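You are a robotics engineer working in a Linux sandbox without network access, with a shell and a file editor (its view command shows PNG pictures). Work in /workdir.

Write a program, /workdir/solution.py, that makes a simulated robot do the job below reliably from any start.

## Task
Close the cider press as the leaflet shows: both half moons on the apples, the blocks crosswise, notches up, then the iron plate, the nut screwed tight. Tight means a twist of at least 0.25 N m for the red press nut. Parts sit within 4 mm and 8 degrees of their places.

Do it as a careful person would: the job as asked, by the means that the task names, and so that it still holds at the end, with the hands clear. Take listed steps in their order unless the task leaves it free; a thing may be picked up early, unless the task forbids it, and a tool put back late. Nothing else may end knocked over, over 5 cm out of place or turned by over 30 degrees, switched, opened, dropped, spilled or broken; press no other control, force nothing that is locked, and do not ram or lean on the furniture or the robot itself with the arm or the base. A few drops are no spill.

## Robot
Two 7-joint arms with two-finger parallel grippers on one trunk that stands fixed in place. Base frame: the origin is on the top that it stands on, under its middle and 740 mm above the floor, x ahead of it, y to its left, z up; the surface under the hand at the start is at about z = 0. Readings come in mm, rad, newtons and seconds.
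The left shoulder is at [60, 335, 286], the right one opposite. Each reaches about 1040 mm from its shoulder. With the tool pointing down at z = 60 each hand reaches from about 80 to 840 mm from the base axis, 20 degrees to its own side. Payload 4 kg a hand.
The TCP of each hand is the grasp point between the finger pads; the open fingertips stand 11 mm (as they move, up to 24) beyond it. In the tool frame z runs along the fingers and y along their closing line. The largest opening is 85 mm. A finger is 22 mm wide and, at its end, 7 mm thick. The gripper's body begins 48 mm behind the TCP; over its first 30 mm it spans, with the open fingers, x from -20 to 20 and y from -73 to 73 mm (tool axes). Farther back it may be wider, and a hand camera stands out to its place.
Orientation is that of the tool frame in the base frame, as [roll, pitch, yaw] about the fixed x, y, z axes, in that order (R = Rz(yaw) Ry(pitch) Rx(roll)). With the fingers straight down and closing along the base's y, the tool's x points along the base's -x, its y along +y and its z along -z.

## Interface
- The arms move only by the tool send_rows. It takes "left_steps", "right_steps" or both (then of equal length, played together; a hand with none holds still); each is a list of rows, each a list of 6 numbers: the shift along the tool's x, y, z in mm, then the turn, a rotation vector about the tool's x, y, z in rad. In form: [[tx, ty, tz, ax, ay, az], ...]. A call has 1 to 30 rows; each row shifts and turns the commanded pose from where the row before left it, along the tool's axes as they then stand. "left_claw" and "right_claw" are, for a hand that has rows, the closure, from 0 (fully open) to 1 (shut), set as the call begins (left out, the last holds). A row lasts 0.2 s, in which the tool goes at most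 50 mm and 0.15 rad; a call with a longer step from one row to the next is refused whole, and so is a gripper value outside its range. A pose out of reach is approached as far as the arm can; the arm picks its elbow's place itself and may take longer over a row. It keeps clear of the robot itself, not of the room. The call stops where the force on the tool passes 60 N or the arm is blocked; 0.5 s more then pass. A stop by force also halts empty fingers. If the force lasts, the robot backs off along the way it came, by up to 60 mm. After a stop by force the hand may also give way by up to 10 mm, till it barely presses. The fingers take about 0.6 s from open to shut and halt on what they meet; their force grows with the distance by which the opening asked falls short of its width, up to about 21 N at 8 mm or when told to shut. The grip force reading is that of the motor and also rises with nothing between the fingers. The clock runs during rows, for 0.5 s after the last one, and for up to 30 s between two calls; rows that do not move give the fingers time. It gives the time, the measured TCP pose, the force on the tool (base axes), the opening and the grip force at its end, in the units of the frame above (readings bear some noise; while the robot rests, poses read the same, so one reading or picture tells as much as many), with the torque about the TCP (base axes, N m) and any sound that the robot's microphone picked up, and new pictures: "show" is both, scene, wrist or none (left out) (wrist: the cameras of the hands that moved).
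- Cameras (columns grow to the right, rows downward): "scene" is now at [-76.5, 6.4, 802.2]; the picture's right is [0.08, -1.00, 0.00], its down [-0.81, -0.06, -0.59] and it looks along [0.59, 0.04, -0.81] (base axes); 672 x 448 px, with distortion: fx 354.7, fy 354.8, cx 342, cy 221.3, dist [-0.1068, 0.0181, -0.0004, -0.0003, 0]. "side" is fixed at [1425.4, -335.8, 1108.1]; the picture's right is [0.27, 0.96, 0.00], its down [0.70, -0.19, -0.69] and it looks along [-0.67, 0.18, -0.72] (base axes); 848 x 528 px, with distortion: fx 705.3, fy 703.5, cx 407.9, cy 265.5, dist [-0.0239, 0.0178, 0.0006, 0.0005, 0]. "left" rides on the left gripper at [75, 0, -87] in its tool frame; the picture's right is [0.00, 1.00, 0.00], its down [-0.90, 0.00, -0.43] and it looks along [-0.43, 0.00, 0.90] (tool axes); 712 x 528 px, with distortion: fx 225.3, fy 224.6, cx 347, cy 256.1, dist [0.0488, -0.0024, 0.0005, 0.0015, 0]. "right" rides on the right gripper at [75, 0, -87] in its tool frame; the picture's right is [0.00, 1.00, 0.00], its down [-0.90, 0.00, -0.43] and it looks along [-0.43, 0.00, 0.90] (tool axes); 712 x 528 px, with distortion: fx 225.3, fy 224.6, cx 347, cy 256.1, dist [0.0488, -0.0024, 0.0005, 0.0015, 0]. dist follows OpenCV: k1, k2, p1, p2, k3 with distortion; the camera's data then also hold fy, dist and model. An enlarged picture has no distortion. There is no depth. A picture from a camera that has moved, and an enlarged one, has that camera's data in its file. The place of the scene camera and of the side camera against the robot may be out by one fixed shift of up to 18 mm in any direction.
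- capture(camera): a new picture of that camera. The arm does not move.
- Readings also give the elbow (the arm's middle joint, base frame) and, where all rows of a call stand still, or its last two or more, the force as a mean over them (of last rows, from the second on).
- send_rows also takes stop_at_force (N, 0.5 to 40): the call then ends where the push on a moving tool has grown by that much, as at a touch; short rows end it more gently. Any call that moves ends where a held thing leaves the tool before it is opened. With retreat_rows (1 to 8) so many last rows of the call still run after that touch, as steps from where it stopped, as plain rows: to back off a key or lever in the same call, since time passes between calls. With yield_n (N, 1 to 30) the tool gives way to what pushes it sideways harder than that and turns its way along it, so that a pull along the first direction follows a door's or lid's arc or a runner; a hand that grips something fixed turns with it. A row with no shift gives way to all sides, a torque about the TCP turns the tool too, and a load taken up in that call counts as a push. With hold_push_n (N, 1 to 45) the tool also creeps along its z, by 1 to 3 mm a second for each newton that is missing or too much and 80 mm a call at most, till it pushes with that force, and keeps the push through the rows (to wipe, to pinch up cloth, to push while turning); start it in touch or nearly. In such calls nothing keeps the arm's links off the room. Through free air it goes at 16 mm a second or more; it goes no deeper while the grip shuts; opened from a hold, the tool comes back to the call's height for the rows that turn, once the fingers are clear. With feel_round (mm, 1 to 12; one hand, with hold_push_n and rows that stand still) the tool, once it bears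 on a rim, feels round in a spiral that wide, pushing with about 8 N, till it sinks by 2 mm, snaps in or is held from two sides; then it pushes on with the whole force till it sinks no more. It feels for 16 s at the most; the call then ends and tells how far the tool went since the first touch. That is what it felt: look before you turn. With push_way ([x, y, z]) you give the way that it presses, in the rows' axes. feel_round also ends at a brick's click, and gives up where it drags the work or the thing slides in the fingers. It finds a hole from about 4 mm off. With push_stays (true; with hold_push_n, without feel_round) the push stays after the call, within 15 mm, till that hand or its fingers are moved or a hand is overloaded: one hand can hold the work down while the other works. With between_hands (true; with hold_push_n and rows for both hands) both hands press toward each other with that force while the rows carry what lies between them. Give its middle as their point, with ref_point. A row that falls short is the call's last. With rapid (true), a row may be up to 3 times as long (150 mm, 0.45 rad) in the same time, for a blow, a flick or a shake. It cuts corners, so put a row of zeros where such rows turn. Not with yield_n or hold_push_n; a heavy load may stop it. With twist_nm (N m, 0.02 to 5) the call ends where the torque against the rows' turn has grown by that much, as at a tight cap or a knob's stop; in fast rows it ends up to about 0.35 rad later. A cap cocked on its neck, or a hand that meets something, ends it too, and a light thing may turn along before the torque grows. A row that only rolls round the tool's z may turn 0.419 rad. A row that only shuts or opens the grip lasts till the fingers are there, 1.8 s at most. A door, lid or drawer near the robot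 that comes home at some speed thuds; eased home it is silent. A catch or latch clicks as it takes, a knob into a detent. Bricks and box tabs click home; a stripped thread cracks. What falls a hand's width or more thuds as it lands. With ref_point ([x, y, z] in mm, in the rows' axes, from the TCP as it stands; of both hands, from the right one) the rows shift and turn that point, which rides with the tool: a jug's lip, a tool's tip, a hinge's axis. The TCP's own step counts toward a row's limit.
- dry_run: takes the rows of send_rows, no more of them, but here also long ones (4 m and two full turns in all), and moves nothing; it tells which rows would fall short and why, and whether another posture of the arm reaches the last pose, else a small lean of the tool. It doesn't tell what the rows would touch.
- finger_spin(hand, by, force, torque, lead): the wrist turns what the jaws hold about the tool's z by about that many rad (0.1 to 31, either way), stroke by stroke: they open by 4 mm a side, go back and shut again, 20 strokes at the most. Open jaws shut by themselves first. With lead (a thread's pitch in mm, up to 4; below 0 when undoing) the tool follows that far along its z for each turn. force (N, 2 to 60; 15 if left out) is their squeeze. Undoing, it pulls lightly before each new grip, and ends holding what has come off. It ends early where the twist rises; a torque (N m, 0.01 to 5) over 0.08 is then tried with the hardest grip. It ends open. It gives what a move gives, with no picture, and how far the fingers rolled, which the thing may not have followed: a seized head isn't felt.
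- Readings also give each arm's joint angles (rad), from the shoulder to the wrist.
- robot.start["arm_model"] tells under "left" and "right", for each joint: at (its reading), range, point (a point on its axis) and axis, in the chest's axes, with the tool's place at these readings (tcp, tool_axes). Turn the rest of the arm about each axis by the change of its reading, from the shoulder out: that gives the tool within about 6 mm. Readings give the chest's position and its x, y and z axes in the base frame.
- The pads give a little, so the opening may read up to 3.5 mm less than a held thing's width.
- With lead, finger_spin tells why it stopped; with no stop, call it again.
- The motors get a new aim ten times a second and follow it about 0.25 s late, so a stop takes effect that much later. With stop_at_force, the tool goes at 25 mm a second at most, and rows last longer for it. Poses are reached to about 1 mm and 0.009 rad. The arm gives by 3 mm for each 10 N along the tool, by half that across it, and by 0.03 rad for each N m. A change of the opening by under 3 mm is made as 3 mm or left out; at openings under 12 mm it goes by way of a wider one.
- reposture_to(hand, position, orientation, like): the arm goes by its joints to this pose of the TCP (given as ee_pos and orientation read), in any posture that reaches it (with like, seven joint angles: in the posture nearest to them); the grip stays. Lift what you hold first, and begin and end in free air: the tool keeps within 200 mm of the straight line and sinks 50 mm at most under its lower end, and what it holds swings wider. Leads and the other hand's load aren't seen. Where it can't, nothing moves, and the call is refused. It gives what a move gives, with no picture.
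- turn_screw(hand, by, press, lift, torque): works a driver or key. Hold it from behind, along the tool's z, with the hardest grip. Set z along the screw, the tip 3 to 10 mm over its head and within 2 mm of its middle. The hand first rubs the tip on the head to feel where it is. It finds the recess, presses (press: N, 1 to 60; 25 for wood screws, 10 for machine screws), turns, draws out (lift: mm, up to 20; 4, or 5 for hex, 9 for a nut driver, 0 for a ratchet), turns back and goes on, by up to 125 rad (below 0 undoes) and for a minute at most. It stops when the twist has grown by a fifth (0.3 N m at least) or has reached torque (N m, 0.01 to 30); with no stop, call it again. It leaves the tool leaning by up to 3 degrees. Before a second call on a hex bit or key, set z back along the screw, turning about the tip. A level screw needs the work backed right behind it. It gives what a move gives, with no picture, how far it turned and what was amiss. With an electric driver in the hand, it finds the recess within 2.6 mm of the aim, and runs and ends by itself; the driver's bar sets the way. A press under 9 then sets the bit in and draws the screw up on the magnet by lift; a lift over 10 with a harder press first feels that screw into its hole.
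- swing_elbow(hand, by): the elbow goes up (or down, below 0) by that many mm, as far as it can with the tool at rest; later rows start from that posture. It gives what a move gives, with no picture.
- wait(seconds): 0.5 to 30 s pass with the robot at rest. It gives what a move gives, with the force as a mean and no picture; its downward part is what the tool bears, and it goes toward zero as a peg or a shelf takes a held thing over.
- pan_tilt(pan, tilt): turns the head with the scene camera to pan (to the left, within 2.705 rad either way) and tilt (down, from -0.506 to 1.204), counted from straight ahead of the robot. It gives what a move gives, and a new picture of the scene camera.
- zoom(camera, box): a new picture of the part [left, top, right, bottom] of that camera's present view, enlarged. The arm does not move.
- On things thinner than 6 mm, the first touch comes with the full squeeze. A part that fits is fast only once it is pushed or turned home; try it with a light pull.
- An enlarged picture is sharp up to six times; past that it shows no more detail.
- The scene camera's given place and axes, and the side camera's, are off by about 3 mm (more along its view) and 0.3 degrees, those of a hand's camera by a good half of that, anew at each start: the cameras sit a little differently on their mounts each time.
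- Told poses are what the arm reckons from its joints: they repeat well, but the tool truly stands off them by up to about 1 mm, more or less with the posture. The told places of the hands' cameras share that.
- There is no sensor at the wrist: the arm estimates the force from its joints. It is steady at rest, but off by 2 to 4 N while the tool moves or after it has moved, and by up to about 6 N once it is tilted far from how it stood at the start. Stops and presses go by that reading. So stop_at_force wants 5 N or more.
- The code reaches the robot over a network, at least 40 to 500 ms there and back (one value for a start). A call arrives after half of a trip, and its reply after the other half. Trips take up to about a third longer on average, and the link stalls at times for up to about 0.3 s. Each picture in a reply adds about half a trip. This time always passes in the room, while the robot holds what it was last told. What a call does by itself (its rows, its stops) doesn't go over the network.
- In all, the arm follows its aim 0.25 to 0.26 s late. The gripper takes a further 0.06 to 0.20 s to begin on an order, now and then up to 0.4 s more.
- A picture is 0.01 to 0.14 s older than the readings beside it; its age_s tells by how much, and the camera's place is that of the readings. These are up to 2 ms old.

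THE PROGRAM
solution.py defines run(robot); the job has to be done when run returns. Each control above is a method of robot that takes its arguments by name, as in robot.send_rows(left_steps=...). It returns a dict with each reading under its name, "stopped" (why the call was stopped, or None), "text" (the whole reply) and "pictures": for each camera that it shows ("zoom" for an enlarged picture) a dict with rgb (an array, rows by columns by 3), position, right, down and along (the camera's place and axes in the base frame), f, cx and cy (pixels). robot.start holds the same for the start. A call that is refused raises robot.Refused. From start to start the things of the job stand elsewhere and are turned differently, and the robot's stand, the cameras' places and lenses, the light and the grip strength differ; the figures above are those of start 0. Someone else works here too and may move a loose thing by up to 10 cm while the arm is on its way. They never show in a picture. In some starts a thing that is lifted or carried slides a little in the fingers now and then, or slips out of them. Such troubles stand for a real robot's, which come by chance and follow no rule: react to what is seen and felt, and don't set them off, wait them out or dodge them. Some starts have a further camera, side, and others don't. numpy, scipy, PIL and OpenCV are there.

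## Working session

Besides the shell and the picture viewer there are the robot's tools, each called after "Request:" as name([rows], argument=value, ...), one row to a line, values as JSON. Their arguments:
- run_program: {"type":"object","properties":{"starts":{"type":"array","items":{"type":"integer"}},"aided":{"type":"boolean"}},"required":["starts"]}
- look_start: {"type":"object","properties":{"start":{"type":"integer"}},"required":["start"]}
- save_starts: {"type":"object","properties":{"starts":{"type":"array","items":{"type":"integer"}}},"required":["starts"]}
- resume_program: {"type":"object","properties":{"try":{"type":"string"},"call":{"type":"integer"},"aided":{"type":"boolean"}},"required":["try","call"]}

Start 0 reads:
time_s: 0.0
left_ee_pos: [442.9, 125.5, 320.0]
left_orientation: [-3.141, 0.0, 3.142]
left_contact_force: [0.0, 0.0, 0.0]
left_wrist_torque: [0.0, 0.0, 0.0]
left_finger_gap: 85.3
left_grip_force: 0.1
left_joint angles: [0.045, 0.37, -0.649, 1.44, 0.223, 1.407, 2.443]
left_elbow: [209.0, 330.0, 678.8]
right_ee_pos: [342.4, -154.9, 389.3]
right_orientation: [3.14, 0.0, -3.14]
right_contact_force: [0.0, 0.0, 0.0]
right_wrist_torque: [0.0, 0.0, 0.0]
right_finger_gap: 85.3
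right_grip_force: 0.0
right_joint angles: [0.171, 0.058, -0.405, 1.541, 0.021, 1.546, 2.567]
right_elbow: [83.0, -331.9, 705.9]
chest position: [-0.0, 0.0, 285.8]
chest axes: [[1.0, -0.0002, 0.0], [0.0002, 1.0, 0.0], [0.0, 0.0, 1.0]]
head pan, tilt: [0.075, 0.941]
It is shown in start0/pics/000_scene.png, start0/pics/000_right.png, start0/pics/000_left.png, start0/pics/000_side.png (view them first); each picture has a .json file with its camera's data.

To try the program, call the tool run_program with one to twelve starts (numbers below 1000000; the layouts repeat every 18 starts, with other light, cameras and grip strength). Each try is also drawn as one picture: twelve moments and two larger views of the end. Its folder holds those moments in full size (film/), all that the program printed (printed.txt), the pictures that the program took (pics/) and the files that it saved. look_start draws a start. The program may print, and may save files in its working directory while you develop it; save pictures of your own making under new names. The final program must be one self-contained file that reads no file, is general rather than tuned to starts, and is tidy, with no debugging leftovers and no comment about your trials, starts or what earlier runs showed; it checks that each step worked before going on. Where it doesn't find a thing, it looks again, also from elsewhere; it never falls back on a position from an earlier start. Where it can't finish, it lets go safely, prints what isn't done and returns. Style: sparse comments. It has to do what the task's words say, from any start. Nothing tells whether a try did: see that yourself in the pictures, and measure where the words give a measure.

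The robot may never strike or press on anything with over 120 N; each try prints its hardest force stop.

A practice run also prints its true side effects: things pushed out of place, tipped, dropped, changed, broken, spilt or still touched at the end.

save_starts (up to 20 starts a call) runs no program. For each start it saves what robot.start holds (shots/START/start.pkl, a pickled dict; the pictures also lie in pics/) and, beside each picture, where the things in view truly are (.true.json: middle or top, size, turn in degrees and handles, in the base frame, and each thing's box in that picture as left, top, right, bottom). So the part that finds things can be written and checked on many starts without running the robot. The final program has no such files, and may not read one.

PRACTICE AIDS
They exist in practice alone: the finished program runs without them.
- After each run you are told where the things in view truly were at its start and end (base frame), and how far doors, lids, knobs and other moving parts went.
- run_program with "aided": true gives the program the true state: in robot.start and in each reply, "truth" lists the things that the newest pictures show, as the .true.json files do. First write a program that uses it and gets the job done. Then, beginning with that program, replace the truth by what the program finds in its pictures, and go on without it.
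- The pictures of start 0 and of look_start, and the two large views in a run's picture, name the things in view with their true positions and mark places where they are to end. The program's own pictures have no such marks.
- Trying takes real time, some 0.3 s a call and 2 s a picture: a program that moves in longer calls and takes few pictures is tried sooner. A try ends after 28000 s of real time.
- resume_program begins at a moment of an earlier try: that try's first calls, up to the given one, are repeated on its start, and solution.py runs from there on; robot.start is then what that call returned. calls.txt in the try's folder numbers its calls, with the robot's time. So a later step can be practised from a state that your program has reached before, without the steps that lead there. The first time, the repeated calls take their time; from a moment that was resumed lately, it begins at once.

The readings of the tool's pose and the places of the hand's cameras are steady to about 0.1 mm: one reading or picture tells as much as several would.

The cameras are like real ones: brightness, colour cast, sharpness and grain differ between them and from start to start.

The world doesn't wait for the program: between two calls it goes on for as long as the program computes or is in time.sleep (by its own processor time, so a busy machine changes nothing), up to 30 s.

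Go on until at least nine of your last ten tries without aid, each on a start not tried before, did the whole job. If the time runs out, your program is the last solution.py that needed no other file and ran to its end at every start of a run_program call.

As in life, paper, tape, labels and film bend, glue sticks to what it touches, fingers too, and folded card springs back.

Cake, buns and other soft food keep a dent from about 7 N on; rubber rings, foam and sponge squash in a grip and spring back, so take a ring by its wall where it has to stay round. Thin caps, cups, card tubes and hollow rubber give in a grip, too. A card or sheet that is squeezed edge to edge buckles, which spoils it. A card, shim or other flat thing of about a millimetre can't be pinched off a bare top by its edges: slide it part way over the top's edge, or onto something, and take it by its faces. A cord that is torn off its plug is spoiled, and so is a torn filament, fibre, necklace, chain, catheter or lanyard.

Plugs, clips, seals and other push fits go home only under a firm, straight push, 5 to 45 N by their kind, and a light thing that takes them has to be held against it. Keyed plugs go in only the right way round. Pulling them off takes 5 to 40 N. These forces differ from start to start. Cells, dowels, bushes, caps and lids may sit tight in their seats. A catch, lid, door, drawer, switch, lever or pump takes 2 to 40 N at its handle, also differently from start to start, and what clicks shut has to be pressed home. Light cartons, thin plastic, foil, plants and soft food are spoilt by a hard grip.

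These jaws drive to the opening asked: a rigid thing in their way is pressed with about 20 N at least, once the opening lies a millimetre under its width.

```bash
cd /workdir; ls -laR . | head -50; cat start0/pics/*.json; nproc; free -g; python3 -V; python3 -c "import cv2, scipy, numpy; print(cv2.__version__, scipy.__version__, numpy.__version__)"
```

```text
.:
total 16
drwxr-xr-x  4 agent agent 4096 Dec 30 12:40 .
drwxr-xr-x 22 root  root  4096 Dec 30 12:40 ..
drwxr-xr-x  2 agent agent 4096 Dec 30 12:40 pics
drwxr-xr-x  3 agent agent 4096 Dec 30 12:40 start0

./pics:
total 8
drwxr-xr-x 2 agent agent 4096 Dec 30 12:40 .
drwxr-xr-x 4 agent agent 4096 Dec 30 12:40 ..

./start0:
total 12
drwxr-xr-x 3 agent agent 4096 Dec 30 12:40 .
drwxr-xr-x 4 agent agent 4096 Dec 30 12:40 ..
drwxr-xr-x 2 agent agent 4096 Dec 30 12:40 pics

./start0/pics:
total 2296
drwxr-xr-x 2 agent agent   4096 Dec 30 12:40 .
drwxr-xr-x 3 agent agent   4096 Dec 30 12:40 ..
-rw-r--r-- 1 agent agent    272 Jan  1  1970 000_left.json
-rw-r--r-- 1 agent agent 541376 Jan  1  1970 000_left.png
-rw-r--r-- 1 agent agent    271 Jan  1  1970 000_right.json
-rw-r--r-- 1 agent agent 552569 Jan  1  1970 000_right.png
-rw-r--r-- 1 agent agent    271 Jan  1  1970 000_scene.json
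-rw-r--r-- 1 agent agent 496907 Jan  1  1970 000_scene.png
-rw-r--r-- 1 agent agent    273 Jan  1  1970 000_side.json
-rw-r--r-- 1 agent agent 727929 Jan  1  1970 000_side.png
{"position": [366.9, 125.4, 407.9], "right": [0.0004, 1.0, -0.0005], "down": [0.9026, -0.0001, 0.4305], "along": [0.4305, -0.0006, -0.9026], "f": 225.3, "cx": 347.0, "cy": 256.1, "fy": 224.6, "dist": [0.0488, -0.0024, 0.0005, 0.0015, 0], "model": "radial", "age_s": 0.033}{"position": [268.2, -156.8, 475.5], "right": [-0.0013, 1.0, 0.0009], "down": [0.9031, 0.0008, 0.4295], "along": [0.4295, 0.0014, -0.9031], "f": 225.3, "cx": 347.0, "cy": 256.1, "fy": 224.6, "dist": [0.0488, -0.0024, 0.0005, 0.0015, 0], "model": "radial", "age_s": 0.032}{"position": [-76.5, 6.4, 802.2], "right": [0.0754, -0.9971, 0.0], "down": [-0.8061, -0.061, -0.5887], "along": [0.587, 0.0444, -0.8084], "f": 354.7, "cx": 342.0, "cy": 221.3, "fy": 354.8, "dist": [-0.1068, 0.0181, -0.0004, -0.0003, 0], "model": "radial", "age_s": 0.025}{"position": [1425.4, -335.8, 1108.1], "right": [0.265, 0.9643, 0.0], "down": [0.6982, -0.1919, -0.6897], "along": [-0.6651, 0.1828, -0.7241], "f": 705.3, "cx": 407.9, "cy": 265.5, "fy": 703.5, "dist": [-0.0239, 0.0178, 0.0006, 0.0005, 0], "model": "radial", "age_s": 0.04}2
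               total        used        free      shared  buff/cache   available
Mem:               3           0           3           0           0           3
Swap:              0           0           0
Python 3.13.15
4.12.0 1.16.1 2.3.5
```

View /workdir/start0/pics/000_scene.png

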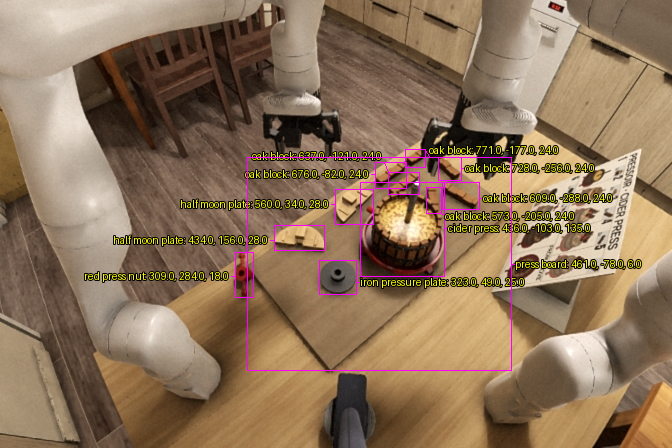

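View /workdir/start0/pics/000_right.png

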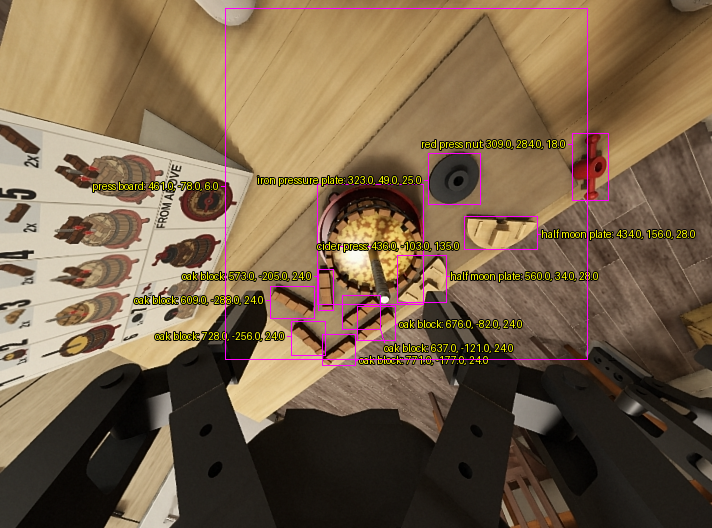

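View /workdir/start0/pics/000_left.png

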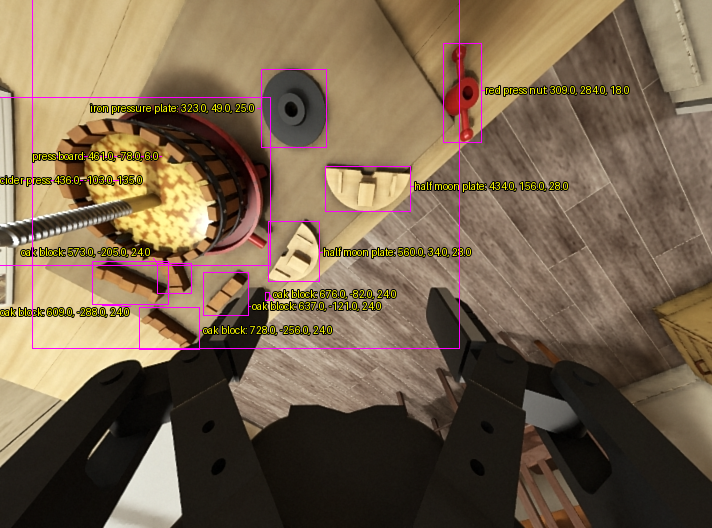

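View /workdir/start0/pics/000_side.png

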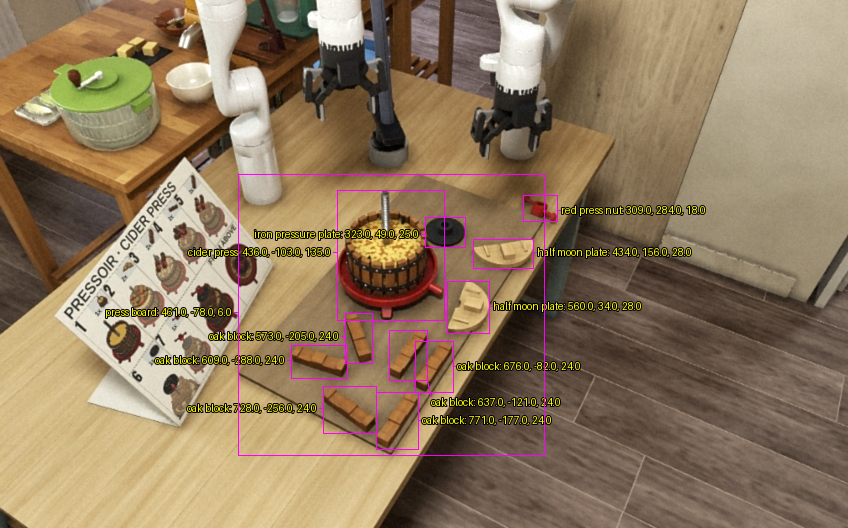

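Request:
save_starts(starts=[0,1,2,3,4,5,6,7,8,9,10,11,12,13,14,15,16,17])

```text
shots/0: start.pkl, pics/000_scene.true.json, pics/000_right.true.json, pics/000_left.true.json, pics/000_side.true.json
shots/1: start.pkl, pics/000_scene.true.json, pics/000_right.true.json, pics/000_left.true.json, pics/000_side.true.json
shots/2: start.pkl, pics/000_scene.true.json, pics/000_right.true.json, pics/000_left.true.json, pics/000_side.true.json
shots/3: start.pkl, pics/000_scene.true.json, pics/000_right.true.json, pics/000_left.true.json, pics/000_side.true.json
shots/4: start.pkl, pics/000_scene.true.json, pics/000_right.true.json, pics/000_left.true.json, pics/000_side.true.json
shots/5: start.pkl, pics/000_scene.true.json, pics/000_right.true.json, pics/000_left.true.json, pics/000_side.true.json
shots/6: start.pkl, pics/000_scene.true.json, pics/000_right.true.json, pics/000_left.true.json, pics/000_side.true.json
shots/7: start.pkl, pics/000_scene.true.json, pics/000_right.true.json, pics/000_left.true.json, pics/000_side.true.json
shots/8: start.pkl, pics/000_scene.true.json, pics/000_right.true.json, pics/000_left.true.json, pics/000_side.true.json
shots/9: start.pkl, pics/000_scene.true.json, pics/000_right.true.json, pics/000_left.true.json, pics/000_side.true.json
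shots/10: start.pkl, pics/000_scene.true.json, pics/000_right.true.json, pics/000_left.true.json, pics/000_side.true.json
shots/11: start.pkl, pics/000_scene.true.json, pics/000_right.true.json, pics/000_left.true.json, pics/000_side.true.json
shots/12: start.pkl, pics/000_scene.true.json, pics/000_right.true.json, pics/000_left.true.json, pics/000_side.true.json
shots/13: start.pkl, pics/000_scene.true.json, pics/000_right.true.json, pics/000_left.true.json, pics/000_side.true.json
shots/14: start.pkl, pics/000_scene.true.json, pics/000_right.true.json, pics/000_left.true.json, pics/000_side.true.json
shots/15: start.pkl, pics/000_scene.true.json, pics/000_right.true.json, pics/000_left.true.json, pics/000_side.true.json
shots/16: start.pkl, pics/000_scene.true.json, pics/000_right.true.json, pics/000_left.true.json, pics/000_side.true.json
shots/17: start.pkl, pics/000_scene.true.json, pics/000_right.true.json, pics/000_left.true.json, pics/000_side.true.json
```

```bash
cd /workdir; ls -R shots | head -40; cat shots/0/pics/*scene*.true.json
```

```text
shots:
0
1
10
11
12
13
14
15
16
17
2
3
4
5
6
7
8
9

shots/0:
pics
start.pkl

shots/0/pics:
000_left.json
000_left.png
000_left.true.json
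000_right.json
000_right.png
000_right.true.json
000_scene.json
000_scene.png
000_scene.true.json
000_side.json
000_side.png
000_side.true.json

shots/1:
pics
{"time_s": 0.0, "things": [{"name": "cider press", "centre": [436.0, -103.0, 135.0], "size": [208.0, 243.0, 245.0], "yaw": 135.0, "tilt": 0, "foot_top_z": [12.0, 257.0], "box": [360, 182, 444, 276]}, {"name": "half moon plate", "centre": [560.0, 34.0, 28.0], "size": [136.0, 64.0, 31.0], "yaw": -35.0, "tilt": 0, "foot_top_z": [12.0, 43.0], "box": [335, 189, 373, 224]}, {"name": "half moon plate", "centre": [434.0, 156.0, 28.0], "size": [136.0, 64.0, 31.0], "yaw": -94.0, "tilt": 0, "foot_top_z": [12.0, 43.0], "box": [274, 225, 324, 250]}, {"name": "oak block", "centre": [676.0, -82.0, 24.0], "size": [104.0, 24.0, 24.0], "yaw": 135.0, "tilt": 0, "foot_top_z": [12.0, 36.0], "box": [375, 162, 406, 188]}, {"name": "oak block", "centre": [637.0, -121.0, 24.0], "size": [104.0, 24.0, 24.0], "yaw": 135.0, "tilt": 0, "foot_top_z": [12.0, 36.0], "box": [388, 172, 419, 194]}, {"name": "oak block", "centre": [573.0, -205.0, 24.0], "size": [104.0, 24.0, 24.0], "yaw": 3.0, "tilt": 0, "foot_top_z": [12.0, 36.0], "box": [426, 187, 441, 213]}, {"name": "oak block", "centre": [771.0, -177.0, 24.0], "size": [104.0, 24.0, 24.0], "yaw": 135.0, "tilt": 0, "foot_top_z": [12.0, 36.0], "box": [405, 149, 425, 167]}, {"name": "oak block", "centre": [609.0, -288.0, 24.0], "size": [104.0, 24.0, 24.0], "yaw": -126.0, "tilt": 0, "foot_top_z": [12.0, 36.0], "box": [442, 182, 479, 209]}, {"name": "oak block", "centre": [728.0, -256.0, 24.0], "size": [104.0, 24.0, 24.0], "yaw": 36.0, "tilt": 0, "foot_top_z": [12.0, 36.0], "box": [438, 157, 461, 180]}, {"name": "iron pressure plate", "centre": [323.0, 49.0, 25.0], "size": [90.0, 90.0, 26.0], "yaw": 29.0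, "tilt": 0, "foot_top_z": [12.0, 38.0], "box": [319, 260, 356, 294]}, {"name": "red press nut", "centre": [309.0, 284.0, 18.0], "size": [114.0, 36.0, 24.0], "yaw": -165.0, "tilt": 21, "foot_top_z": [-10.0, 45.0], "box": [235, 252, 253, 297]}, {"name": "press board", "centre": [461.0, -78.0, 6.0], "size": [690.0, 340.0, 12.0], "yaw": 135.0, "tilt": 0, "foot_top_z": [0.0, 12.0], "box": [247, 157, 511, 370]}]}
```

```bash
cd /workdir; cat > t1.py <<'E'
import pickle, json, glob
import numpy as np
for s in range(18):
    d=pickle.load(open(f'shots/{s}/start.pkl','rb'))
    if s==0:
        for k,v in d.items():
            if k!='pictures': print(k, repr(v)[:2500])
        print({k:(type(v), getattr(v,'shape',None)) for k,v in d['pictures']['left'].items()})
    th={}
    for f in glob.glob(f'shots/{s}/pics/*.true.json'):
        for t in json.load(open(f))['things']:
            th[(t['name'],tuple(t['centre']))]=t
    print('---',s, d['left_ee_pos'], d['right_ee_pos'], list(d['pictures']), d['pictures']['scene']['position'])
    for k,t in sorted(th.items()):
        print('  ',t['name'],t['centre'],t['size'],t['yaw'],t['tilt'],t['foot_top_z'], {a:b for a,b in t.items() if a not in('name','centre','size','yaw','tilt','foot_top_z','box')} or '')
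E
python3 t1.py
```

```text
stopped None
text 'time_s: 0.0\nleft_ee_pos: [442.9, 125.5, 320.0]\nleft_orientation: [-3.141, 0.0, 3.142]\nleft_contact_force: [0.0, 0.0, 0.0]\nleft_wrist_torque: [0.0, 0.0, 0.0]\nleft_finger_gap: 85.3\nleft_grip_force: 0.1\nleft_joint angles: [0.045, 0.37, -0.649, 1.44, 0.223, 1.407, 2.443]\nleft_elbow: [209.0, 330.0, 678.8]\nright_ee_pos: [342.4, -154.9, 389.3]\nright_orientation: [3.14, 0.0, -3.14]\nright_contact_force: [0.0, 0.0, 0.0]\nright_wrist_torque: [0.0, 0.0, 0.0]\nright_finger_gap: 85.3\nright_grip_force: 0.0\nright_joint angles: [0.171, 0.058, -0.405, 1.541, 0.021, 1.546, 2.567]\nright_elbow: [83.0, -331.9, 705.9]\nchest position: [-0.0, 0.0, 285.8]\nchest axes: [[1.0, -0.0002, 0.0], [0.0002, 1.0, 0.0], [0.0, 0.0, 1.0]]\nhead pan, tilt: [0.075, 0.941]'
time_s 0.0
left_ee_pos [442.9, 125.5, 320.0]
left_orientation [-3.141, 0.0, 3.142]
left_contact_force [0.0, 0.0, 0.0]
left_wrist_torque [0.0, 0.0, 0.0]
left_finger_gap 85.3
left_grip_force 0.1
left_joint angles [0.045, 0.37, -0.649, 1.44, 0.223, 1.407, 2.443]
left_elbow [209.0, 330.0, 678.8]
right_ee_pos [342.4, -154.9, 389.3]
right_orientation [3.14, 0.0, -3.14]
right_contact_force [0.0, 0.0, 0.0]
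right_wrist_torque [0.0, 0.0, 0.0]
right_finger_gap 85.3
right_grip_force 0.0
right_joint angles [0.171, 0.058, -0.405, 1.541, 0.021, 1.546, 2.567]
right_elbow [83.0, -331.9, 705.9]
chest position [-0.0, 0.0, 285.8]
chest axes [[1.0, -0.0002, 0.0], [0.0002, 1.0, 0.0], [0.0, 0.0, 1.0]]
head pan, tilt [0.075, 0.941]
arm_model {'left': {'at': [0.04538, 0.37036, -0.64874, 1.43902, 0.22375, 1.40604, 2.44381], 'range': [[-3.05433, 3.05433], [-2.19911, 2.19911], [-3.05433, 3.05433], [0.03491, 2.53073], [-3.05433, 3.05433], [-2.04204, 2.04204], [-3.05433, 3.05433]], 'point': [[60.0, 330.0, -128.3], [60.2, 335.4, 0.0], [136.6, 338.3, 196.2], [208.8, 329.9, 393.7], [362.6, 192.9, 361.0], [442.6, 125.6, 343.7], [442.6, 125.5, 176.2]], 'axis': [[0.0, 0.0, -1.0], [0.0453, 0.999, 0.0], [0.3615, -0.0164, 0.9322], [0.5987, 0.7705, -0.2186], [0.756, -0.6338, -0.1634], [0.6425, 0.7663, 0.0003], [0.0006, -0.0001, -1.0]], 'slides': [False, False, False, False, False, False, False], 'tcp': [442.7, 125.5, 34.2], 'tool_axes': [[-1.0, 0.0, -0.0006], [0.0, 1.0, -0.0001], [0.0006, -0.0001, -1.0]]}, 'right': {'at': [0.17139, 0.05812, -0.40457, 1.54078, 0.02164, 1.54671, 2.56703], 'range': [[-3.05433, 3.05433], [-2.19911, 2.19911], [-3.05433, 3.05433], [0.03491, 2.53073], [-3.05433, 3.05433], [-2.04204, 2.04204], [-3.05433, 3.05433]], 'point': [[60.0, -330.0, -128.3], [60.9, -335.3, 0.0], [74.0, -339.5, 210.1], [82.6, -332.1, 420.2], [253.9, -213.2, 415.5], [342.6, -155.4, 413.0], [342.5, -155.0, 245.6]], 'axis': [[0.0, 0.0, 1.0], [-0.1706, 0.9853, 0.0], [-0.0572, -0.0099, -0.9983], [-0.544, 0.8387, 0.0229], [-0.8384, -0.5445, 0.0234], [-0.5446, 0.8387, 0.0012], [0.0002, -0.0014, 1.0]], 'slides': [False, False, False, False, False, False, False], 'tcp': [342.5, -154.8, 103.5], 'tool_axes': [[-1.0,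 -0.0013, 0.0002], [-0.0013, 1.0, 0.0014], [-0.0002, 0.0014, -1.0]]}}
{'position': (<class 'numpy.ndarray'>, (3,)), 'right': (<class 'numpy.ndarray'>, (3,)), 'down': (<class 'numpy.ndarray'>, (3,)), 'along': (<class 'numpy.ndarray'>, (3,)), 'f': (<class 'float'>, None), 'cx': (<class 'float'>, None), 'cy': (<class 'float'>, None), 'fy': (<class 'float'>, None), 'dist': (<class 'numpy.ndarray'>, (5,)), 'model': (<class 'str'>, None), 'age_s': (<class 'float'>, None), 'rgb': (<class 'numpy.ndarray'>, (528, 712, 3))}
--- 0 [442.9, 125.5, 320.0] [342.4, -154.9, 389.3] ['scene', 'right', 'left', 'side'] [-76.5   6.4 802.2]
   cider press [436.0, -103.0, 135.0] [208.0, 243.0, 245.0] 135.0 0 [12.0, 257.0] 
   half moon plate [434.0, 156.0, 28.0] [136.0, 64.0, 31.0] -94.0 0 [12.0, 43.0] 
   half moon plate [560.0, 34.0, 28.0] [136.0, 64.0, 31.0] -35.0 0 [12.0, 43.0] 
   iron pressure plate [323.0, 49.0, 25.0] [90.0, 90.0, 26.0] 29.0 0 [12.0, 38.0] 
   oak block [573.0, -205.0, 24.0] [104.0, 24.0, 24.0] 3.0 0 [12.0, 36.0] 
   oak block [609.0, -288.0, 24.0] [104.0, 24.0, 24.0] -126.0 0 [12.0, 36.0] 
   oak block [637.0, -121.0, 24.0] [104.0, 24.0, 24.0] 135.0 0 [12.0, 36.0] 
   oak block [676.0, -82.0, 24.0] [104.0, 24.0, 24.0] 135.0 0 [12.0, 36.0] 
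   oak block [728.0, -256.0, 24.0] [104.0, 24.0, 24.0] 36.0 0 [12.0, 36.0] 
   oak block [771.0, -177.0, 24.0] [104.0, 24.0, 24.0] 135.0 0 [12.0, 36.0] 
   press board [461.0, -78.0, 6.0] [690.0, 340.0, 12.0] 135.0 0 [0.0, 12.0] 
   red press nut [309.0, 284.0, 18.0] [114.0, 36.0, 24.0] -165.0 21 [-10.0, 45.0] 
--- 1 [368.9, 73.9, 350.6] [413.6, -200.3, 342.3] ['scene', 'right', 'left', 'side'] [-76.6  -3.4 801.8]
   cider press [505.0, -103.0, 135.0] [208.0, 243.0, 245.0] 135.0 0 [12.0, 257.0] 
   half moon plate [426.0, 201.0, 28.0] [136.0, 64.0, 31.0] 135.0 0 [12.0, 43.0] 
   half moon plate [544.0, 84.0, 28.0] [136.0, 64.0, 31.0] 135.0 0 [12.0, 43.0] 
   iron pressure plate [362.0, 10.0, 25.0] [90.0, 90.0, 26.0] 164.0 0 [12.0, 38.0] 
   leaflet [452.0, -508.0, 133.0] [420.0, 193.0, 265.0] 142.0 0 [0.0, 265.0] 
   oak block [647.0, -253.0, 24.0] [104.0, 24.0, 24.0] 28.0 0 [12.0, 36.0] 
   oak block [707.0, -120.0, 24.0] [104.0, 24.0, 24.0] 135.0 0 [12.0, 36.0] 
   oak block [713.0, -332.0, 24.0] [104.0, 24.0, 24.0] 121.0 0 [12.0, 36.0] 
   oak block [746.0, -81.0, 24.0] [104.0, 24.0, 24.0] 135.0 0 [12.0, 36.0] 
   oak block [787.0, -313.0, 24.0] [104.0, 24.0, 24.0] -50.0 13 [0.0, 47.0] 
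   oak block [866.0, -183.0, 24.0] [104.0, 24.0, 24.0] -18.0 0 [12.0, 36.0] 
   press board [530.0, -78.0, 6.0] [690.0, 340.0, 12.0] 135.0 0 [0.0, 12.0] 
   red press nut [252.0, 120.0, 24.0] [114.0, 36.0, 24.0] -70.0 0 [12.0, 36.0] 
--- 2 [407.7, 358.7, 420.6] [374.0, -43.0, 351.2] ['scene', 'right', 'left', 'side'] [-81.3  50.7 815.3]
   cider press [441.0, 224.0, 135.0] [208.0, 243.0, 245.0] 87.0 0 [12.0, 257.0] 
   half moon plate [605.0, 321.0, 28.0] [136.0, 64.0, 31.0] 87.0 0 [12.0, 43.0] 
   half moon plate [642.0, 475.0, 28.0] [136.0, 64.0, 31.0] -35.0 0 [12.0, 43.0] 
   iron pressure plate [431.0, 429.0, 25.0] [90.0, 90.0, 26.0] 161.0 0 [12.0, 38.0] 
   leaflet [165.0, -36.0, 133.0] [420.0, 193.0, 265.0] 91.0 0 [0.0, 265.0] 
   oak block [414.0, 43.0, 24.0] [104.0, 24.0, 24.0] 132.0 0 [12.0, 36.0] 
   oak block [460.0, -134.0, 20.0] [104.0, 24.0, 24.0] 12.0 21 [0.0, 41.0] 
   oak block [503.0, -42.0, 24.0] [104.0, 24.0, 24.0] 6.0 0 [12.0, 36.0] 
   oak block [564.0, 63.0, 24.0] [104.0, 24.0, 24.0] 87.0 0 [12.0, 36.0] 
   oak block [629.0, -88.0, 24.0] [104.0, 24.0, 24.0] 113.0 0 [12.0, 36.0] 
   oak block [636.0, 107.0, 24.0] [104.0, 24.0, 24.0] -104.0 0 [12.0, 36.0] 
   press board [476.0, 222.0, 6.0] [690.0, 340.0, 12.0] 87.0 0 [0.0, 12.0] 
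   red press nut [527.0, 579.0, 20.0] [114.0, 36.0, 24.0] -108.0 18 [-9.0, 50.0] 
--- 3 [355.5, 122.4, 413.1] [336.6, -166.7, 405.1] ['scene', 'right', 'left', 'side'] [-78.9 -13.2 800.4]
   cider press [508.0, -106.0, 135.0] [208.0, 243.0, 245.0] 135.0 0 [12.0, 257.0] 
   half moon plate [429.0, 198.0, 28.0] [136.0, 64.0, 31.0] 135.0 0 [12.0, 43.0] 
   half moon plate [546.0, 81.0, 28.0] [136.0, 64.0, 31.0] 135.0 0 [12.0, 43.0] 
   iron pressure plate [421.0, 45.0, 25.0] [90.0, 90.0, 26.0] 127.0 0 [12.0, 38.0] 
   oak block [636.0, -270.0, 24.0] [104.0, 24.0, 24.0] -97.0 0 [12.0, 36.0] 
   oak block [671.0, -162.0, 24.0] [104.0, 24.0, 24.0] 135.0 0 [12.0, 36.0] 
   oak block [708.0, -336.0, 24.0] [104.0, 24.0, 24.0] 20.0 0 [12.0, 36.0] 
   oak block [710.0, -123.0, 24.0] [104.0, 24.0, 24.0] 135.0 0 [12.0, 36.0] 
   oak block [732.0, -49.0, 24.0] [104.0, 24.0, 24.0] -52.0 0 [12.0, 36.0] 
   oak block [769.0, -183.0, 24.0] [104.0, 24.0, 24.0] -127.0 0 [12.0, 36.0] 
   red press nut [305.0, 168.0, 24.0] [114.0, 36.0, 24.0] -12.0 0 [12.0, 36.0] 
--- 4 [367.5, 80.3, 384.8] [448.6, -307.1, 348.7] ['scene', 'right', 'left', 'side'] [-77.   -2.8 801.4]
   cider press [505.0, -103.0, 135.0] [208.0, 243.0, 245.0] 135.0 0 [12.0, 257.0] 
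   half moon plate [456.0, 251.0, 25.0] [136.0, 64.0, 31.0] -47.0 19 [-1.0, 51.0] 
   half moon plate [603.0, 84.0, 28.0] [136.0, 64.0, 31.0] -49.0 0 [12.0, 43.0] 
   iron pressure plate [404.0, 65.0, 25.0] [90.0, 90.0, 26.0] 135.0 0 [12.0, 38.0] 
   leaflet [451.0, -481.0, 133.0] [420.0, 193.0, 265.0] 131.0 0 [0.0, 265.0] 
   oak block [648.0, -241.0, 24.0] [104.0, 24.0, 24.0] 113.0 0 [12.0, 36.0] 
   oak block [668.0, -159.0, 24.0] [104.0, 24.0, 24.0] 135.0 0 [12.0, 36.0] 
   oak block [710.0, -335.0, 24.0] [104.0, 24.0, 24.0] -139.0 0 [12.0, 36.0] 
   oak block [735.0, -50.0, 24.0] [104.0, 24.0, 24.0] 177.0 0 [12.0, 36.0] 
   oak block [794.0, -139.0, 24.0] [104.0, 24.0, 24.0] 60.0 0 [12.0, 36.0] 
   oak block [902.0, -195.0, 21.0] [104.0, 24.0, 24.0] -24.0 19 [0.0, 43.0] 
   press board [530.0, -78.0, 6.0] [690.0, 340.0, 12.0] 135.0 0 [0.0, 12.0] 
   red press nut [253.0, 156.0, 18.0] [114.0, 36.0, 24.0] 64.0 23 [-8.0, 44.0] 
--- 5 [339.8, 424.2, 419.7] [375.6, 12.0, 337.3] ['scene', 'right', 'left', 'side'] [-81.   35.2 805.4]
   cider press [434.0, 270.0, 135.0] [208.0, 243.0, 245.0] 90.0 0 [12.0, 257.0] 
   half moon plate [594.0, 541.0, 28.0] [136.0, 64.0, 31.0] 90.0 0 [12.0, 43.0] 
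   half moon plate [614.0, 293.0, 28.0] [136.0, 64.0, 31.0] 96.0 0 [12.0, 43.0] 
   iron pressure plate [466.0, 545.0, 25.0] [90.0, 90.0, 26.0] -102.0 0 [12.0, 38.0] 
   leaflet [179.0, 24.0, 133.0] [420.0, 193.0, 265.0] 91.0 0 [0.0, 265.0] 
   oak block [386.0, 38.0, 24.0] [104.0, 24.0, 24.0] -155.0 0 [12.0, 36.0] 
   oak block [434.0, 113.0, 24.0] [104.0, 24.0, 24.0] 5.0 0 [12.0, 36.0] 
   oak block [437.0, -85.0, 22.0] [104.0, 24.0, 24.0] 146.0 15 [0.0, 44.0] 
   oak block [538.0, 73.0, 24.0] [104.0, 24.0, 24.0] 111.0 0 [12.0, 36.0] 
   oak block [607.0, -80.0, 23.0] [104.0, 24.0, 24.0] 94.0 12 [0.0, 46.0] 
   oak block [620.0, 115.0, 24.0] [104.0, 24.0, 24.0] 90.0 0 [12.0, 36.0] 
   press board [470.0, 270.0, 6.0] [690.0, 340.0, 12.0] 90.0 0 [0.0, 12.0] 
   red press nut [490.0, 664.0, 12.0] [114.0, 36.0, 24.0] -139.0 0 [0.0, 24.0] 
--- 6 [357.5, 115.3, 362.4] [489.6, -235.9, 318.3] ['scene', 'right', 'left', 'side'] [-76.4  -7.4 802.3]
   cider press [509.0, -108.0, 135.0] [208.0, 243.0, 245.0] 134.0 0 [12.0, 257.0] 
   half moon plate [437.0, 198.0, 28.0] [136.0, 64.0, 31.0] 134.0 0 [12.0, 43.0] 
   half moon plate [552.0, 78.0, 28.0] [136.0, 64.0, 31.0] 134.0 0 [12.0, 43.0] 
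   iron pressure plate [293.0, 32.0, 25.0] [90.0, 90.0, 26.0] 114.0 0 [12.0, 38.0] 
   leaflet [418.0, -513.0, 133.0] [420.0, 193.0, 265.0] 128.0 0 [0.0, 265.0] 
   oak block [614.0, -239.0, 24.0] [104.0, 24.0, 24.0] 98.0 0 [12.0, 36.0] 
   oak block [671.0, -168.0, 24.0] [104.0, 24.0, 24.0] 134.0 0 [12.0, 36.0] 
   oak block [750.0, -91.0, 24.0] [104.0, 24.0, 24.0] 134.0 0 [12.0, 36.0] 
   oak block [761.0, -281.0, 24.0] [104.0, 24.0, 24.0] -66.0 0 [12.0, 36.0] 
   oak block [803.0, -226.0, 24.0] [104.0, 24.0, 24.0] 134.0 0 [12.0, 36.0] 
   oak block [882.0, -164.0, 12.0] [104.0, 24.0, 24.0] 135.0 90 [0.0, 24.0] 
   press board [535.0, -83.0, 6.0] [690.0, 340.0, 12.0] 134.0 0 [0.0, 12.0] 
   red press nut [296.0, 197.0, 13.0] [114.0, 36.0, 24.0] 111.0 5 [-3.0, 30.0] 
--- 7 [333.5, 174.2, 373.6] [427.9, -169.2, 356.5] ['scene', 'right', 'left', 'side'] [-8.020e+01 -4.000e-01  7.979e+02]
   cider press [436.0, -31.0, 135.0] [208.0, 243.0, 245.0] 133.0 0 [12.0, 257.0] 
   half moon plate [370.0, 277.0, 28.0] [136.0, 64.0, 31.0] 133.0 0 [12.0, 43.0] 
   half moon plate [482.0, 154.0, 28.0] [136.0, 64.0, 31.0] 133.0 0 [12.0, 43.0] 
   iron pressure plate [318.0, 133.0, 25.0] [90.0, 90.0, 26.0] -106.0 0 [12.0, 38.0] 
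   leaflet [453.0, -452.0, 133.0] [420.0, 193.0, 265.0] 131.0 0 [0.0, 265.0] 
   oak block [554.0, -138.0, 24.0] [104.0, 24.0, 24.0] -126.0 0 [12.0, 36.0] 
   oak block [555.0, -236.0, 24.0] [104.0, 24.0, 24.0] -169.0 0 [12.0, 36.0] 
   oak block [664.0, -286.0, 24.0] [104.0, 24.0, 24.0] -48.0 0 [12.0, 36.0] 
   oak block [670.0, -14.0, 24.0] [104.0, 24.0, 24.0] -152.0 0 [12.0, 36.0] 
   oak block [703.0, -126.0, 24.0] [104.0, 24.0, 24.0] -64.0 0 [12.0, 36.0] 
   oak block [791.0, -92.0, 20.0] [104.0, 24.0, 24.0] 150.0 18 [0.0, 40.0] 
   press board [462.0, -7.0, 6.0] [690.0, 340.0, 12.0] 133.0 0 [0.0, 12.0] 
   red press nut [206.0, 224.0, 24.0] [114.0, 36.0, 24.0] -101.0 0 [12.0, 36.0] 
--- 8 [448.0, 308.1, 314.1] [453.6, -76.4, 336.6] ['scene', 'right', 'left', 'side'] [-73.6  15.3 807.1]
   cider press [484.0, 170.0, 135.0] [208.0, 243.0, 245.0] 90.0 0 [12.0, 257.0] 
   half moon plate [644.0, 275.0, 28.0] [136.0, 64.0, 31.0] 90.0 0 [12.0, 43.0] 
   half moon plate [675.0, 439.0, 28.0] [136.0, 64.0, 31.0] -99.0 0 [12.0, 43.0] 
   iron pressure plate [498.0, 352.0, 25.0] [90.0, 90.0, 26.0] 125.0 0 [12.0, 38.0] 
   leaflet [199.0, -59.0, 133.0] [420.0, 193.0, 265.0] 93.0 0 [0.0, 265.0] 
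   oak block [475.0, -6.0, 24.0] [104.0, 24.0, 24.0] 56.0 0 [12.0, 36.0] 
   oak block [512.0, -136.0, 24.0] [104.0, 24.0, 24.0] 36.0 0 [12.0, 36.0] 
   oak block [560.0, 15.0, 24.0] [104.0, 24.0, 24.0] 90.0 0 [12.0, 36.0] 
   oak block [615.0, -119.0, 24.0] [104.0, 24.0, 24.0] 90.0 0 [12.0, 36.0] 
   oak block [656.0, -2.0, 24.0] [104.0, 24.0, 24.0] -64.0 0 [12.0, 36.0] 
   oak block [659.0, -178.0, 24.0] [104.0, 24.0, 24.0] 85.0 13 [0.0, 47.0] 
   press board [520.0, 170.0, 6.0] [690.0, 340.0, 12.0] 90.0 0 [0.0, 12.0] 
   red press nut [513.0, 512.0, 24.0] [114.0, 36.0, 24.0] 69.0 0 [12.0, 36.0] 
--- 9 [499.7, 508.7, 316.8] [456.7, -54.1, 367.7] ['scene', 'right', 'left', 'side'] [-73.4  20.7 808.7]
   cider press [484.0, 220.0, 135.0] [208.0, 243.0, 245.0] 90.0 0 [12.0, 257.0] 
   half moon plate [644.0, 325.0, 28.0] [136.0, 64.0, 31.0] 90.0 0 [12.0, 43.0] 
   half moon plate [647.0, 498.0, 28.0] [136.0, 64.0, 31.0] -86.0 0 [12.0, 43.0] 
   iron pressure plate [487.0, 389.0, 25.0] [90.0, 90.0, 26.0] 89.0 0 [12.0, 38.0] 
   leaflet [210.0, -54.0, 133.0] [420.0, 193.0, 265.0] 89.0 0 [0.0, 265.0] 
   oak block [480.0, 7.0, 24.0] [104.0, 24.0, 24.0] 86.0 0 [12.0, 36.0] 
   oak block [557.0, -86.0, 24.0] [104.0, 24.0, 24.0] 70.0 0 [12.0, 36.0] 
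   oak block [560.0, 65.0, 24.0] [104.0, 24.0, 24.0] 90.0 0 [12.0, 36.0] 
   oak block [657.0, 103.0, 24.0] [104.0, 24.0, 24.0] -116.0 0 [12.0, 36.0] 
   oak block [670.0, -69.0, 24.0] [104.0, 24.0, 24.0] 90.0 0 [12.0, 36.0] 
   oak block [670.0, 20.0, 24.0] [104.0, 24.0, 24.0] 174.0 0 [12.0, 36.0] 
   press board [520.0, 220.0, 6.0] [690.0, 340.0, 12.0] 90.0 0 [0.0, 12.0] 
   red press nut [459.0, 531.0, 24.0] [114.0, 36.0, 24.0] 40.0 0 [12.0, 36.0] 
--- 10 [325.1, 323.6, 409.1] [375.6, -25.8, 290.6] ['scene', 'right', 'left', 'side'] [-75.9  24.3 806.8]
   cider press [434.0, 220.0, 135.0] [208.0, 243.0, 245.0] 90.0 0 [12.0, 257.0] 
   half moon plate [594.0, 325.0, 28.0] [136.0, 64.0, 31.0] 90.0 0 [12.0, 43.0] 
   half moon plate [636.0, 500.0, 28.0] [136.0, 64.0, 31.0] -122.0 0 [12.0, 43.0] 
   iron pressure plate [417.0, 393.0, 25.0] [90.0, 90.0, 26.0] -87.0 0 [12.0, 38.0] 
   leaflet [172.0, -21.0, 133.0] [420.0, 193.0, 265.0] 90.0 0 [0.0, 265.0] 
   oak block [403.0, 55.0, 24.0] [104.0, 24.0, 24.0] -1.0 0 [12.0, 36.0] 
   oak block [419.0, -54.0, 24.0] [104.0, 24.0, 24.0] 0.0 0 [12.0, 36.0] 
   oak block [531.0, -101.0, 24.0] [104.0, 24.0, 24.0] -174.0 0 [12.0, 36.0] 
   oak block [586.0, -11.0, 24.0] [104.0, 24.0, 24.0] -106.0 0 [12.0, 36.0] 
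   oak block [621.0, 195.0, 24.0] [104.0, 24.0, 24.0] 142.0 0 [12.0, 36.0] 
   oak block [670.0, -122.0, 12.0] [104.0, 24.0, 24.0] 86.0 90 [0.0, 24.0] 
   press board [470.0, 220.0, 6.0] [690.0, 340.0, 12.0] 90.0 0 [0.0, 12.0] 
   red press nut [390.0, 533.0, 24.0] [114.0, 36.0, 24.0] -6.0 0 [12.0, 36.0] 
--- 11 [536.5, 85.3, 320.6] [399.8, -227.3, 373.5] ['scene', 'right', 'left', 'side'] [-75.9   3.  802.7]
   cider press [518.0, -113.0, 135.0] [208.0, 243.0, 245.0] 136.0 0 [12.0, 257.0] 
   half moon plate [436.0, 191.0, 28.0] [136.0, 64.0, 31.0] 136.0 0 [12.0, 43.0] 
   half moon plate [631.0, 67.0, 28.0] [136.0, 64.0, 31.0] -18.0 0 [12.0, 43.0] 
   iron pressure plate [383.0, 9.0, 25.0] [90.0, 90.0, 26.0] -169.0 0 [12.0, 38.0] 
   leaflet [453.0, -491.0, 133.0] [420.0, 193.0, 265.0] 141.0 0 [0.0, 265.0] 
   oak block [613.0, -299.0, 24.0] [104.0, 24.0, 24.0] -161.0 0 [12.0, 36.0] 
   oak block [682.0, -167.0, 24.0] [104.0, 24.0, 24.0] 136.0 0 [12.0, 36.0] 
   oak block [701.0, -248.0, 24.0] [104.0, 24.0, 24.0] 136.0 0 [12.0, 36.0] 
   oak block [721.0, -128.0, 24.0] [104.0, 24.0, 24.0] 136.0 0 [12.0, 36.0] 
   oak block [777.0, -86.0, 24.0] [104.0, 24.0, 24.0] -51.0 0 [12.0, 36.0] 
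   oak block [790.0, -235.0, 24.0] [104.0, 24.0, 24.0] 122.0 0 [12.0, 36.0] 
   press board [543.0, -87.0, 6.0] [690.0, 340.0, 12.0] 136.0 0 [0.0, 12.0] 
   red press nut [253.0, 154.0, 13.0] [114.0, 36.0, 24.0] -42.0 5 [-3.0, 30.0] 
--- 12 [437.6, 142.0, 343.9] [418.6, -190.0, 334.2] ['scene', 'right', 'left', 'side'] [-76.3   5.9 802.4]
   cider press [505.0, -32.0, 135.0] [208.0, 243.0, 245.0] 135.0 0 [12.0, 257.0] 
   half moon plate [426.0, 272.0, 28.0] [136.0, 64.0, 31.0] 135.0 0 [12.0, 43.0] 
   half moon plate [544.0, 155.0, 28.0] [136.0, 64.0, 31.0] 135.0 0 [12.0, 43.0] 
   iron pressure plate [357.0, 91.0, 25.0] [90.0, 90.0, 26.0] -105.0 0 [12.0, 38.0] 
   leaflet [475.0, -422.0, 133.0] [420.0, 193.0, 265.0] 131.0 0 [0.0, 265.0] 
   oak block [622.0, -212.0, 24.0] [104.0, 24.0, 24.0] 171.0 0 [12.0, 36.0] 
   oak block [710.0, -68.0, 24.0] [104.0, 24.0, 24.0] -130.0 0 [12.0, 36.0] 
   oak block [716.0, 91.0, 12.0] [104.0, 24.0, 24.0] 134.0 90 [0.0, 24.0] 
   oak block [754.0, -266.0, 24.0] [104.0, 24.0, 24.0] -117.0 0 [12.0, 36.0] 
   oak block [802.0, -144.0, 24.0] [104.0, 24.0, 24.0] 135.0 0 [12.0, 36.0] 
   oak block [841.0, -106.0, 24.0] [104.0, 24.0, 24.0] 135.0 0 [12.0, 36.0] 
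   press board [530.0, -7.0, 6.0] [690.0, 340.0, 12.0] 135.0 0 [0.0, 12.0] 
   red press nut [250.0, 264.0, 12.0] [114.0, 36.0, 24.0] -157.0 0 [0.0, 24.0] 
--- 13 [357.8, 514.9, 385.5] [372.6, 53.7, 315.8] ['scene', 'right', 'left', 'side'] [-76.9  38.2 812.1]
   cider press [486.0, 334.0, 135.0] [208.0, 243.0, 245.0] 89.0 0 [12.0, 257.0] 
   half moon plate [646.0, 437.0, 28.0] [136.0, 64.0, 31.0] 89.0 0 [12.0, 43.0] 
   half moon plate [649.0, 603.0, 28.0] [136.0, 64.0, 31.0] 89.0 0 [12.0, 43.0] 
   iron pressure plate [426.0, 520.0, 25.0] [90.0, 90.0, 26.0] -66.0 0 [12.0, 38.0] 
   leaflet [217.0, 22.0, 133.0] [420.0, 193.0, 265.0] 93.0 0 [0.0, 265.0] 
   oak block [437.0, 133.0, 24.0] [104.0, 24.0, 24.0] -9.0 0 [12.0, 36.0] 
   oak block [475.0, 64.0, 24.0] [104.0, 24.0, 24.0] -157.0 0 [12.0, 36.0] 
   oak block [612.0, 44.0, 24.0] [104.0, 24.0, 24.0] 89.0 0 [12.0, 36.0] 
   oak block [614.0, 178.0, 24.0] [104.0, 24.0, 24.0] 89.0 0 [12.0, 36.0] 
   oak block [676.0, 311.0, 24.0] [104.0, 24.0, 24.0] -159.0 0 [12.0, 36.0] 
   oak block [679.0, 193.0, 24.0] [104.0, 24.0, 24.0] 54.0 0 [12.0, 36.0] 
   press board [521.0, 334.0, 6.0] [690.0, 340.0, 12.0] 89.0 0 [0.0, 12.0] 
   red press nut [453.0, 648.0, 24.0] [114.0, 36.0, 24.0] 9.0 0 [12.0, 36.0] 
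--- 14 [359.3, 110.7, 362.7] [388.4, -246.4, 377.2] ['scene', 'right', 'left', 'side'] [-79.8   6.9 798.5]
   cider press [448.0, -117.0, 135.0] [208.0, 243.0, 245.0] 136.0 0 [12.0, 257.0] 
   half moon plate [366.0, 187.0, 28.0] [136.0, 64.0, 31.0] 136.0 0 [12.0, 43.0] 
   half moon plate [484.0, 71.0, 28.0] [136.0, 64.0, 31.0] 136.0 0 [12.0, 43.0] 
   iron pressure plate [301.0, -13.0, 25.0] [90.0, 90.0, 26.0] -157.0 0 [12.0, 38.0] 
   leaflet [476.0, -526.0, 133.0] [420.0, 193.0, 265.0] 135.0 0 [0.0, 265.0] 
   oak block [579.0, -180.0, 24.0] [104.0, 24.0, 24.0] -143.0 0 [12.0, 36.0] 
   oak block [591.0, -313.0, 24.0] [104.0, 24.0, 24.0] -47.0 0 [12.0, 36.0] 
   oak block [594.0, -14.0, 24.0] [104.0, 24.0, 24.0] -76.0 0 [12.0, 36.0] 
   oak block [664.0, -186.0, 24.0] [104.0, 24.0, 24.0] 42.0 0 [12.0, 36.0] 
   oak block [688.0, -93.0, 24.0] [104.0, 24.0, 24.0] 136.0 0 [12.0, 36.0] 
   oak block [745.0, -226.0, 24.0] [104.0, 24.0, 24.0] 136.0 0 [12.0, 36.0] 
   press board [472.0, -91.0, 6.0] [690.0, 340.0, 12.0] 136.0 0 [0.0, 12.0] 
   red press nut [214.0, 186.0, 13.0] [114.0, 36.0, 24.0] 113.0 5 [-3.0, 30.0] 
--- 15 [354.6, 125.9, 370.0] [313.7, -208.0, 404.9] ['scene', 'right', 'left', 'side'] [-7.480e+01 -7.000e-01  8.039e+02]
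   cider press [508.0, -96.0, 135.0] [208.0, 243.0, 245.0] 134.0 0 [12.0, 257.0] 
   half moon plate [437.0, 210.0, 28.0] [136.0, 64.0, 31.0] 134.0 0 [12.0, 43.0] 
   half moon plate [551.0, 90.0, 28.0] [136.0, 64.0, 31.0] 134.0 0 [12.0, 43.0] 
   iron pressure plate [395.0, 37.0, 25.0] [90.0, 90.0, 26.0] 53.0 0 [12.0, 38.0] 
   oak block [611.0, -264.0, 24.0] [104.0, 24.0, 24.0] -110.0 0 [12.0, 36.0] 
   oak block [667.0, -196.0, 24.0] [104.0, 24.0, 24.0] -58.0 0 [12.0, 36.0] 
   oak block [668.0, -306.0, 24.0] [104.0, 24.0, 24.0] 46.0 0 [12.0, 36.0] 
   oak block [749.0, -81.0, 24.0] [104.0, 24.0, 24.0] 134.0 0 [12.0, 36.0] 
   oak block [779.0, -328.0, 22.0] [104.0, 24.0, 24.0] 146.0 11 [0.0, 45.0] 
   oak block [800.0, -220.0, 24.0] [104.0, 24.0, 24.0] 149.0 0 [12.0, 36.0] 
   red press nut [292.0, 200.0, 13.0] [114.0, 36.0, 24.0] 79.0 5 [-3.0, 30.0] 
--- 16 [352.4, 131.7, 415.5] [466.4, -279.7, 318.5] ['scene', 'right', 'left', 'side'] [-8.030e+01  4.000e-01  7.978e+02]
   cider press [454.0, -45.0, 135.0] [208.0, 243.0, 245.0] 133.0 0 [12.0, 257.0] 
   half moon plate [387.0, 263.0, 28.0] [136.0, 64.0, 31.0] 133.0 0 [12.0, 43.0] 
   half moon plate [500.0, 141.0, 28.0] [136.0, 64.0, 31.0] 133.0 0 [12.0, 43.0] 
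   iron pressure plate [340.0, 145.0, 25.0] [90.0, 90.0, 26.0] 123.0 0 [12.0, 38.0] 
   leaflet [420.0, -440.0, 133.0] [420.0, 193.0, 265.0] 126.0 0 [0.0, 265.0] 
   oak block [518.0, -174.0, 24.0] [104.0, 24.0, 24.0] -131.0 0 [12.0, 36.0] 
   oak block [609.0, -268.0, 24.0] [104.0, 24.0, 24.0] -70.0 0 [12.0, 36.0] 
   oak block [614.0, -107.0, 24.0] [104.0, 24.0, 24.0] 133.0 0 [12.0, 36.0] 
   oak block [705.0, -206.0, 24.0] [104.0, 24.0, 24.0] 133.0 0 [12.0, 36.0] 
   oak block [772.0, -181.0, 24.0] [104.0, 24.0, 24.0] -84.0 0 [12.0, 36.0] 
   oak block [818.0, -95.0, 12.0] [104.0, 24.0, 24.0] 136.0 90 [0.0, 24.0] 
   press board [480.0, -21.0, 6.0] [690.0, 340.0, 12.0] 133.0 0 [0.0, 12.0] 
   red press nut [176.0, 192.0, 18.0] [114.0, 36.0, 24.0] 61.0 22 [-7.0, 43.0] 
--- 17 [437.7, 141.1, 355.3] [406.7, -215.1, 376.0] ['scene', 'right', 'left', 'side'] [-74.5  -4.7 804.3]
   cider press [510.0, -101.0, 135.0] [208.0, 243.0, 245.0] 135.0 0 [12.0, 257.0] 
   half moon plate [431.0, 203.0, 28.0] [136.0, 64.0, 31.0] 135.0 0 [12.0, 43.0] 
   half moon plate [549.0, 86.0, 28.0] [136.0, 64.0, 31.0] 135.0 0 [12.0, 43.0] 
   iron pressure plate [353.0, 14.0, 25.0] [90.0, 90.0, 26.0] 151.0 0 [12.0, 38.0] 
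   leaflet [469.0, -501.0, 133.0] [420.0, 193.0, 265.0] 121.0 0 [0.0, 265.0] 
   oak block [590.0, -247.0, 24.0] [104.0, 24.0, 24.0] 28.0 0 [12.0, 36.0] 
   oak block [679.0, 1.0, 24.0] [104.0, 24.0, 24.0] 105.0 0 [12.0, 36.0] 
   oak block [711.0, -328.0, 24.0] [104.0, 24.0, 24.0] -135.0 0 [12.0, 36.0] 
   oak block [737.0, -105.0, 24.0] [104.0, 24.0, 24.0] -145.0 0 [12.0, 36.0] 
   oak block [768.0, -252.0, 24.0] [104.0, 24.0, 24.0] 135.0 0 [12.0, 36.0] 
   oak block [826.0, -200.0, 24.0] [104.0, 24.0, 24.0] 180.0 0 [12.0, 36.0] 
   press board [536.0, -76.0, 6.0] [690.0, 340.0, 12.0] 135.0 0 [0.0, 12.0] 
   red press nut [323.0, 250.0, 12.0] [114.0, 36.0, 24.0] -127.0 0 [0.0, 24.0] 
```

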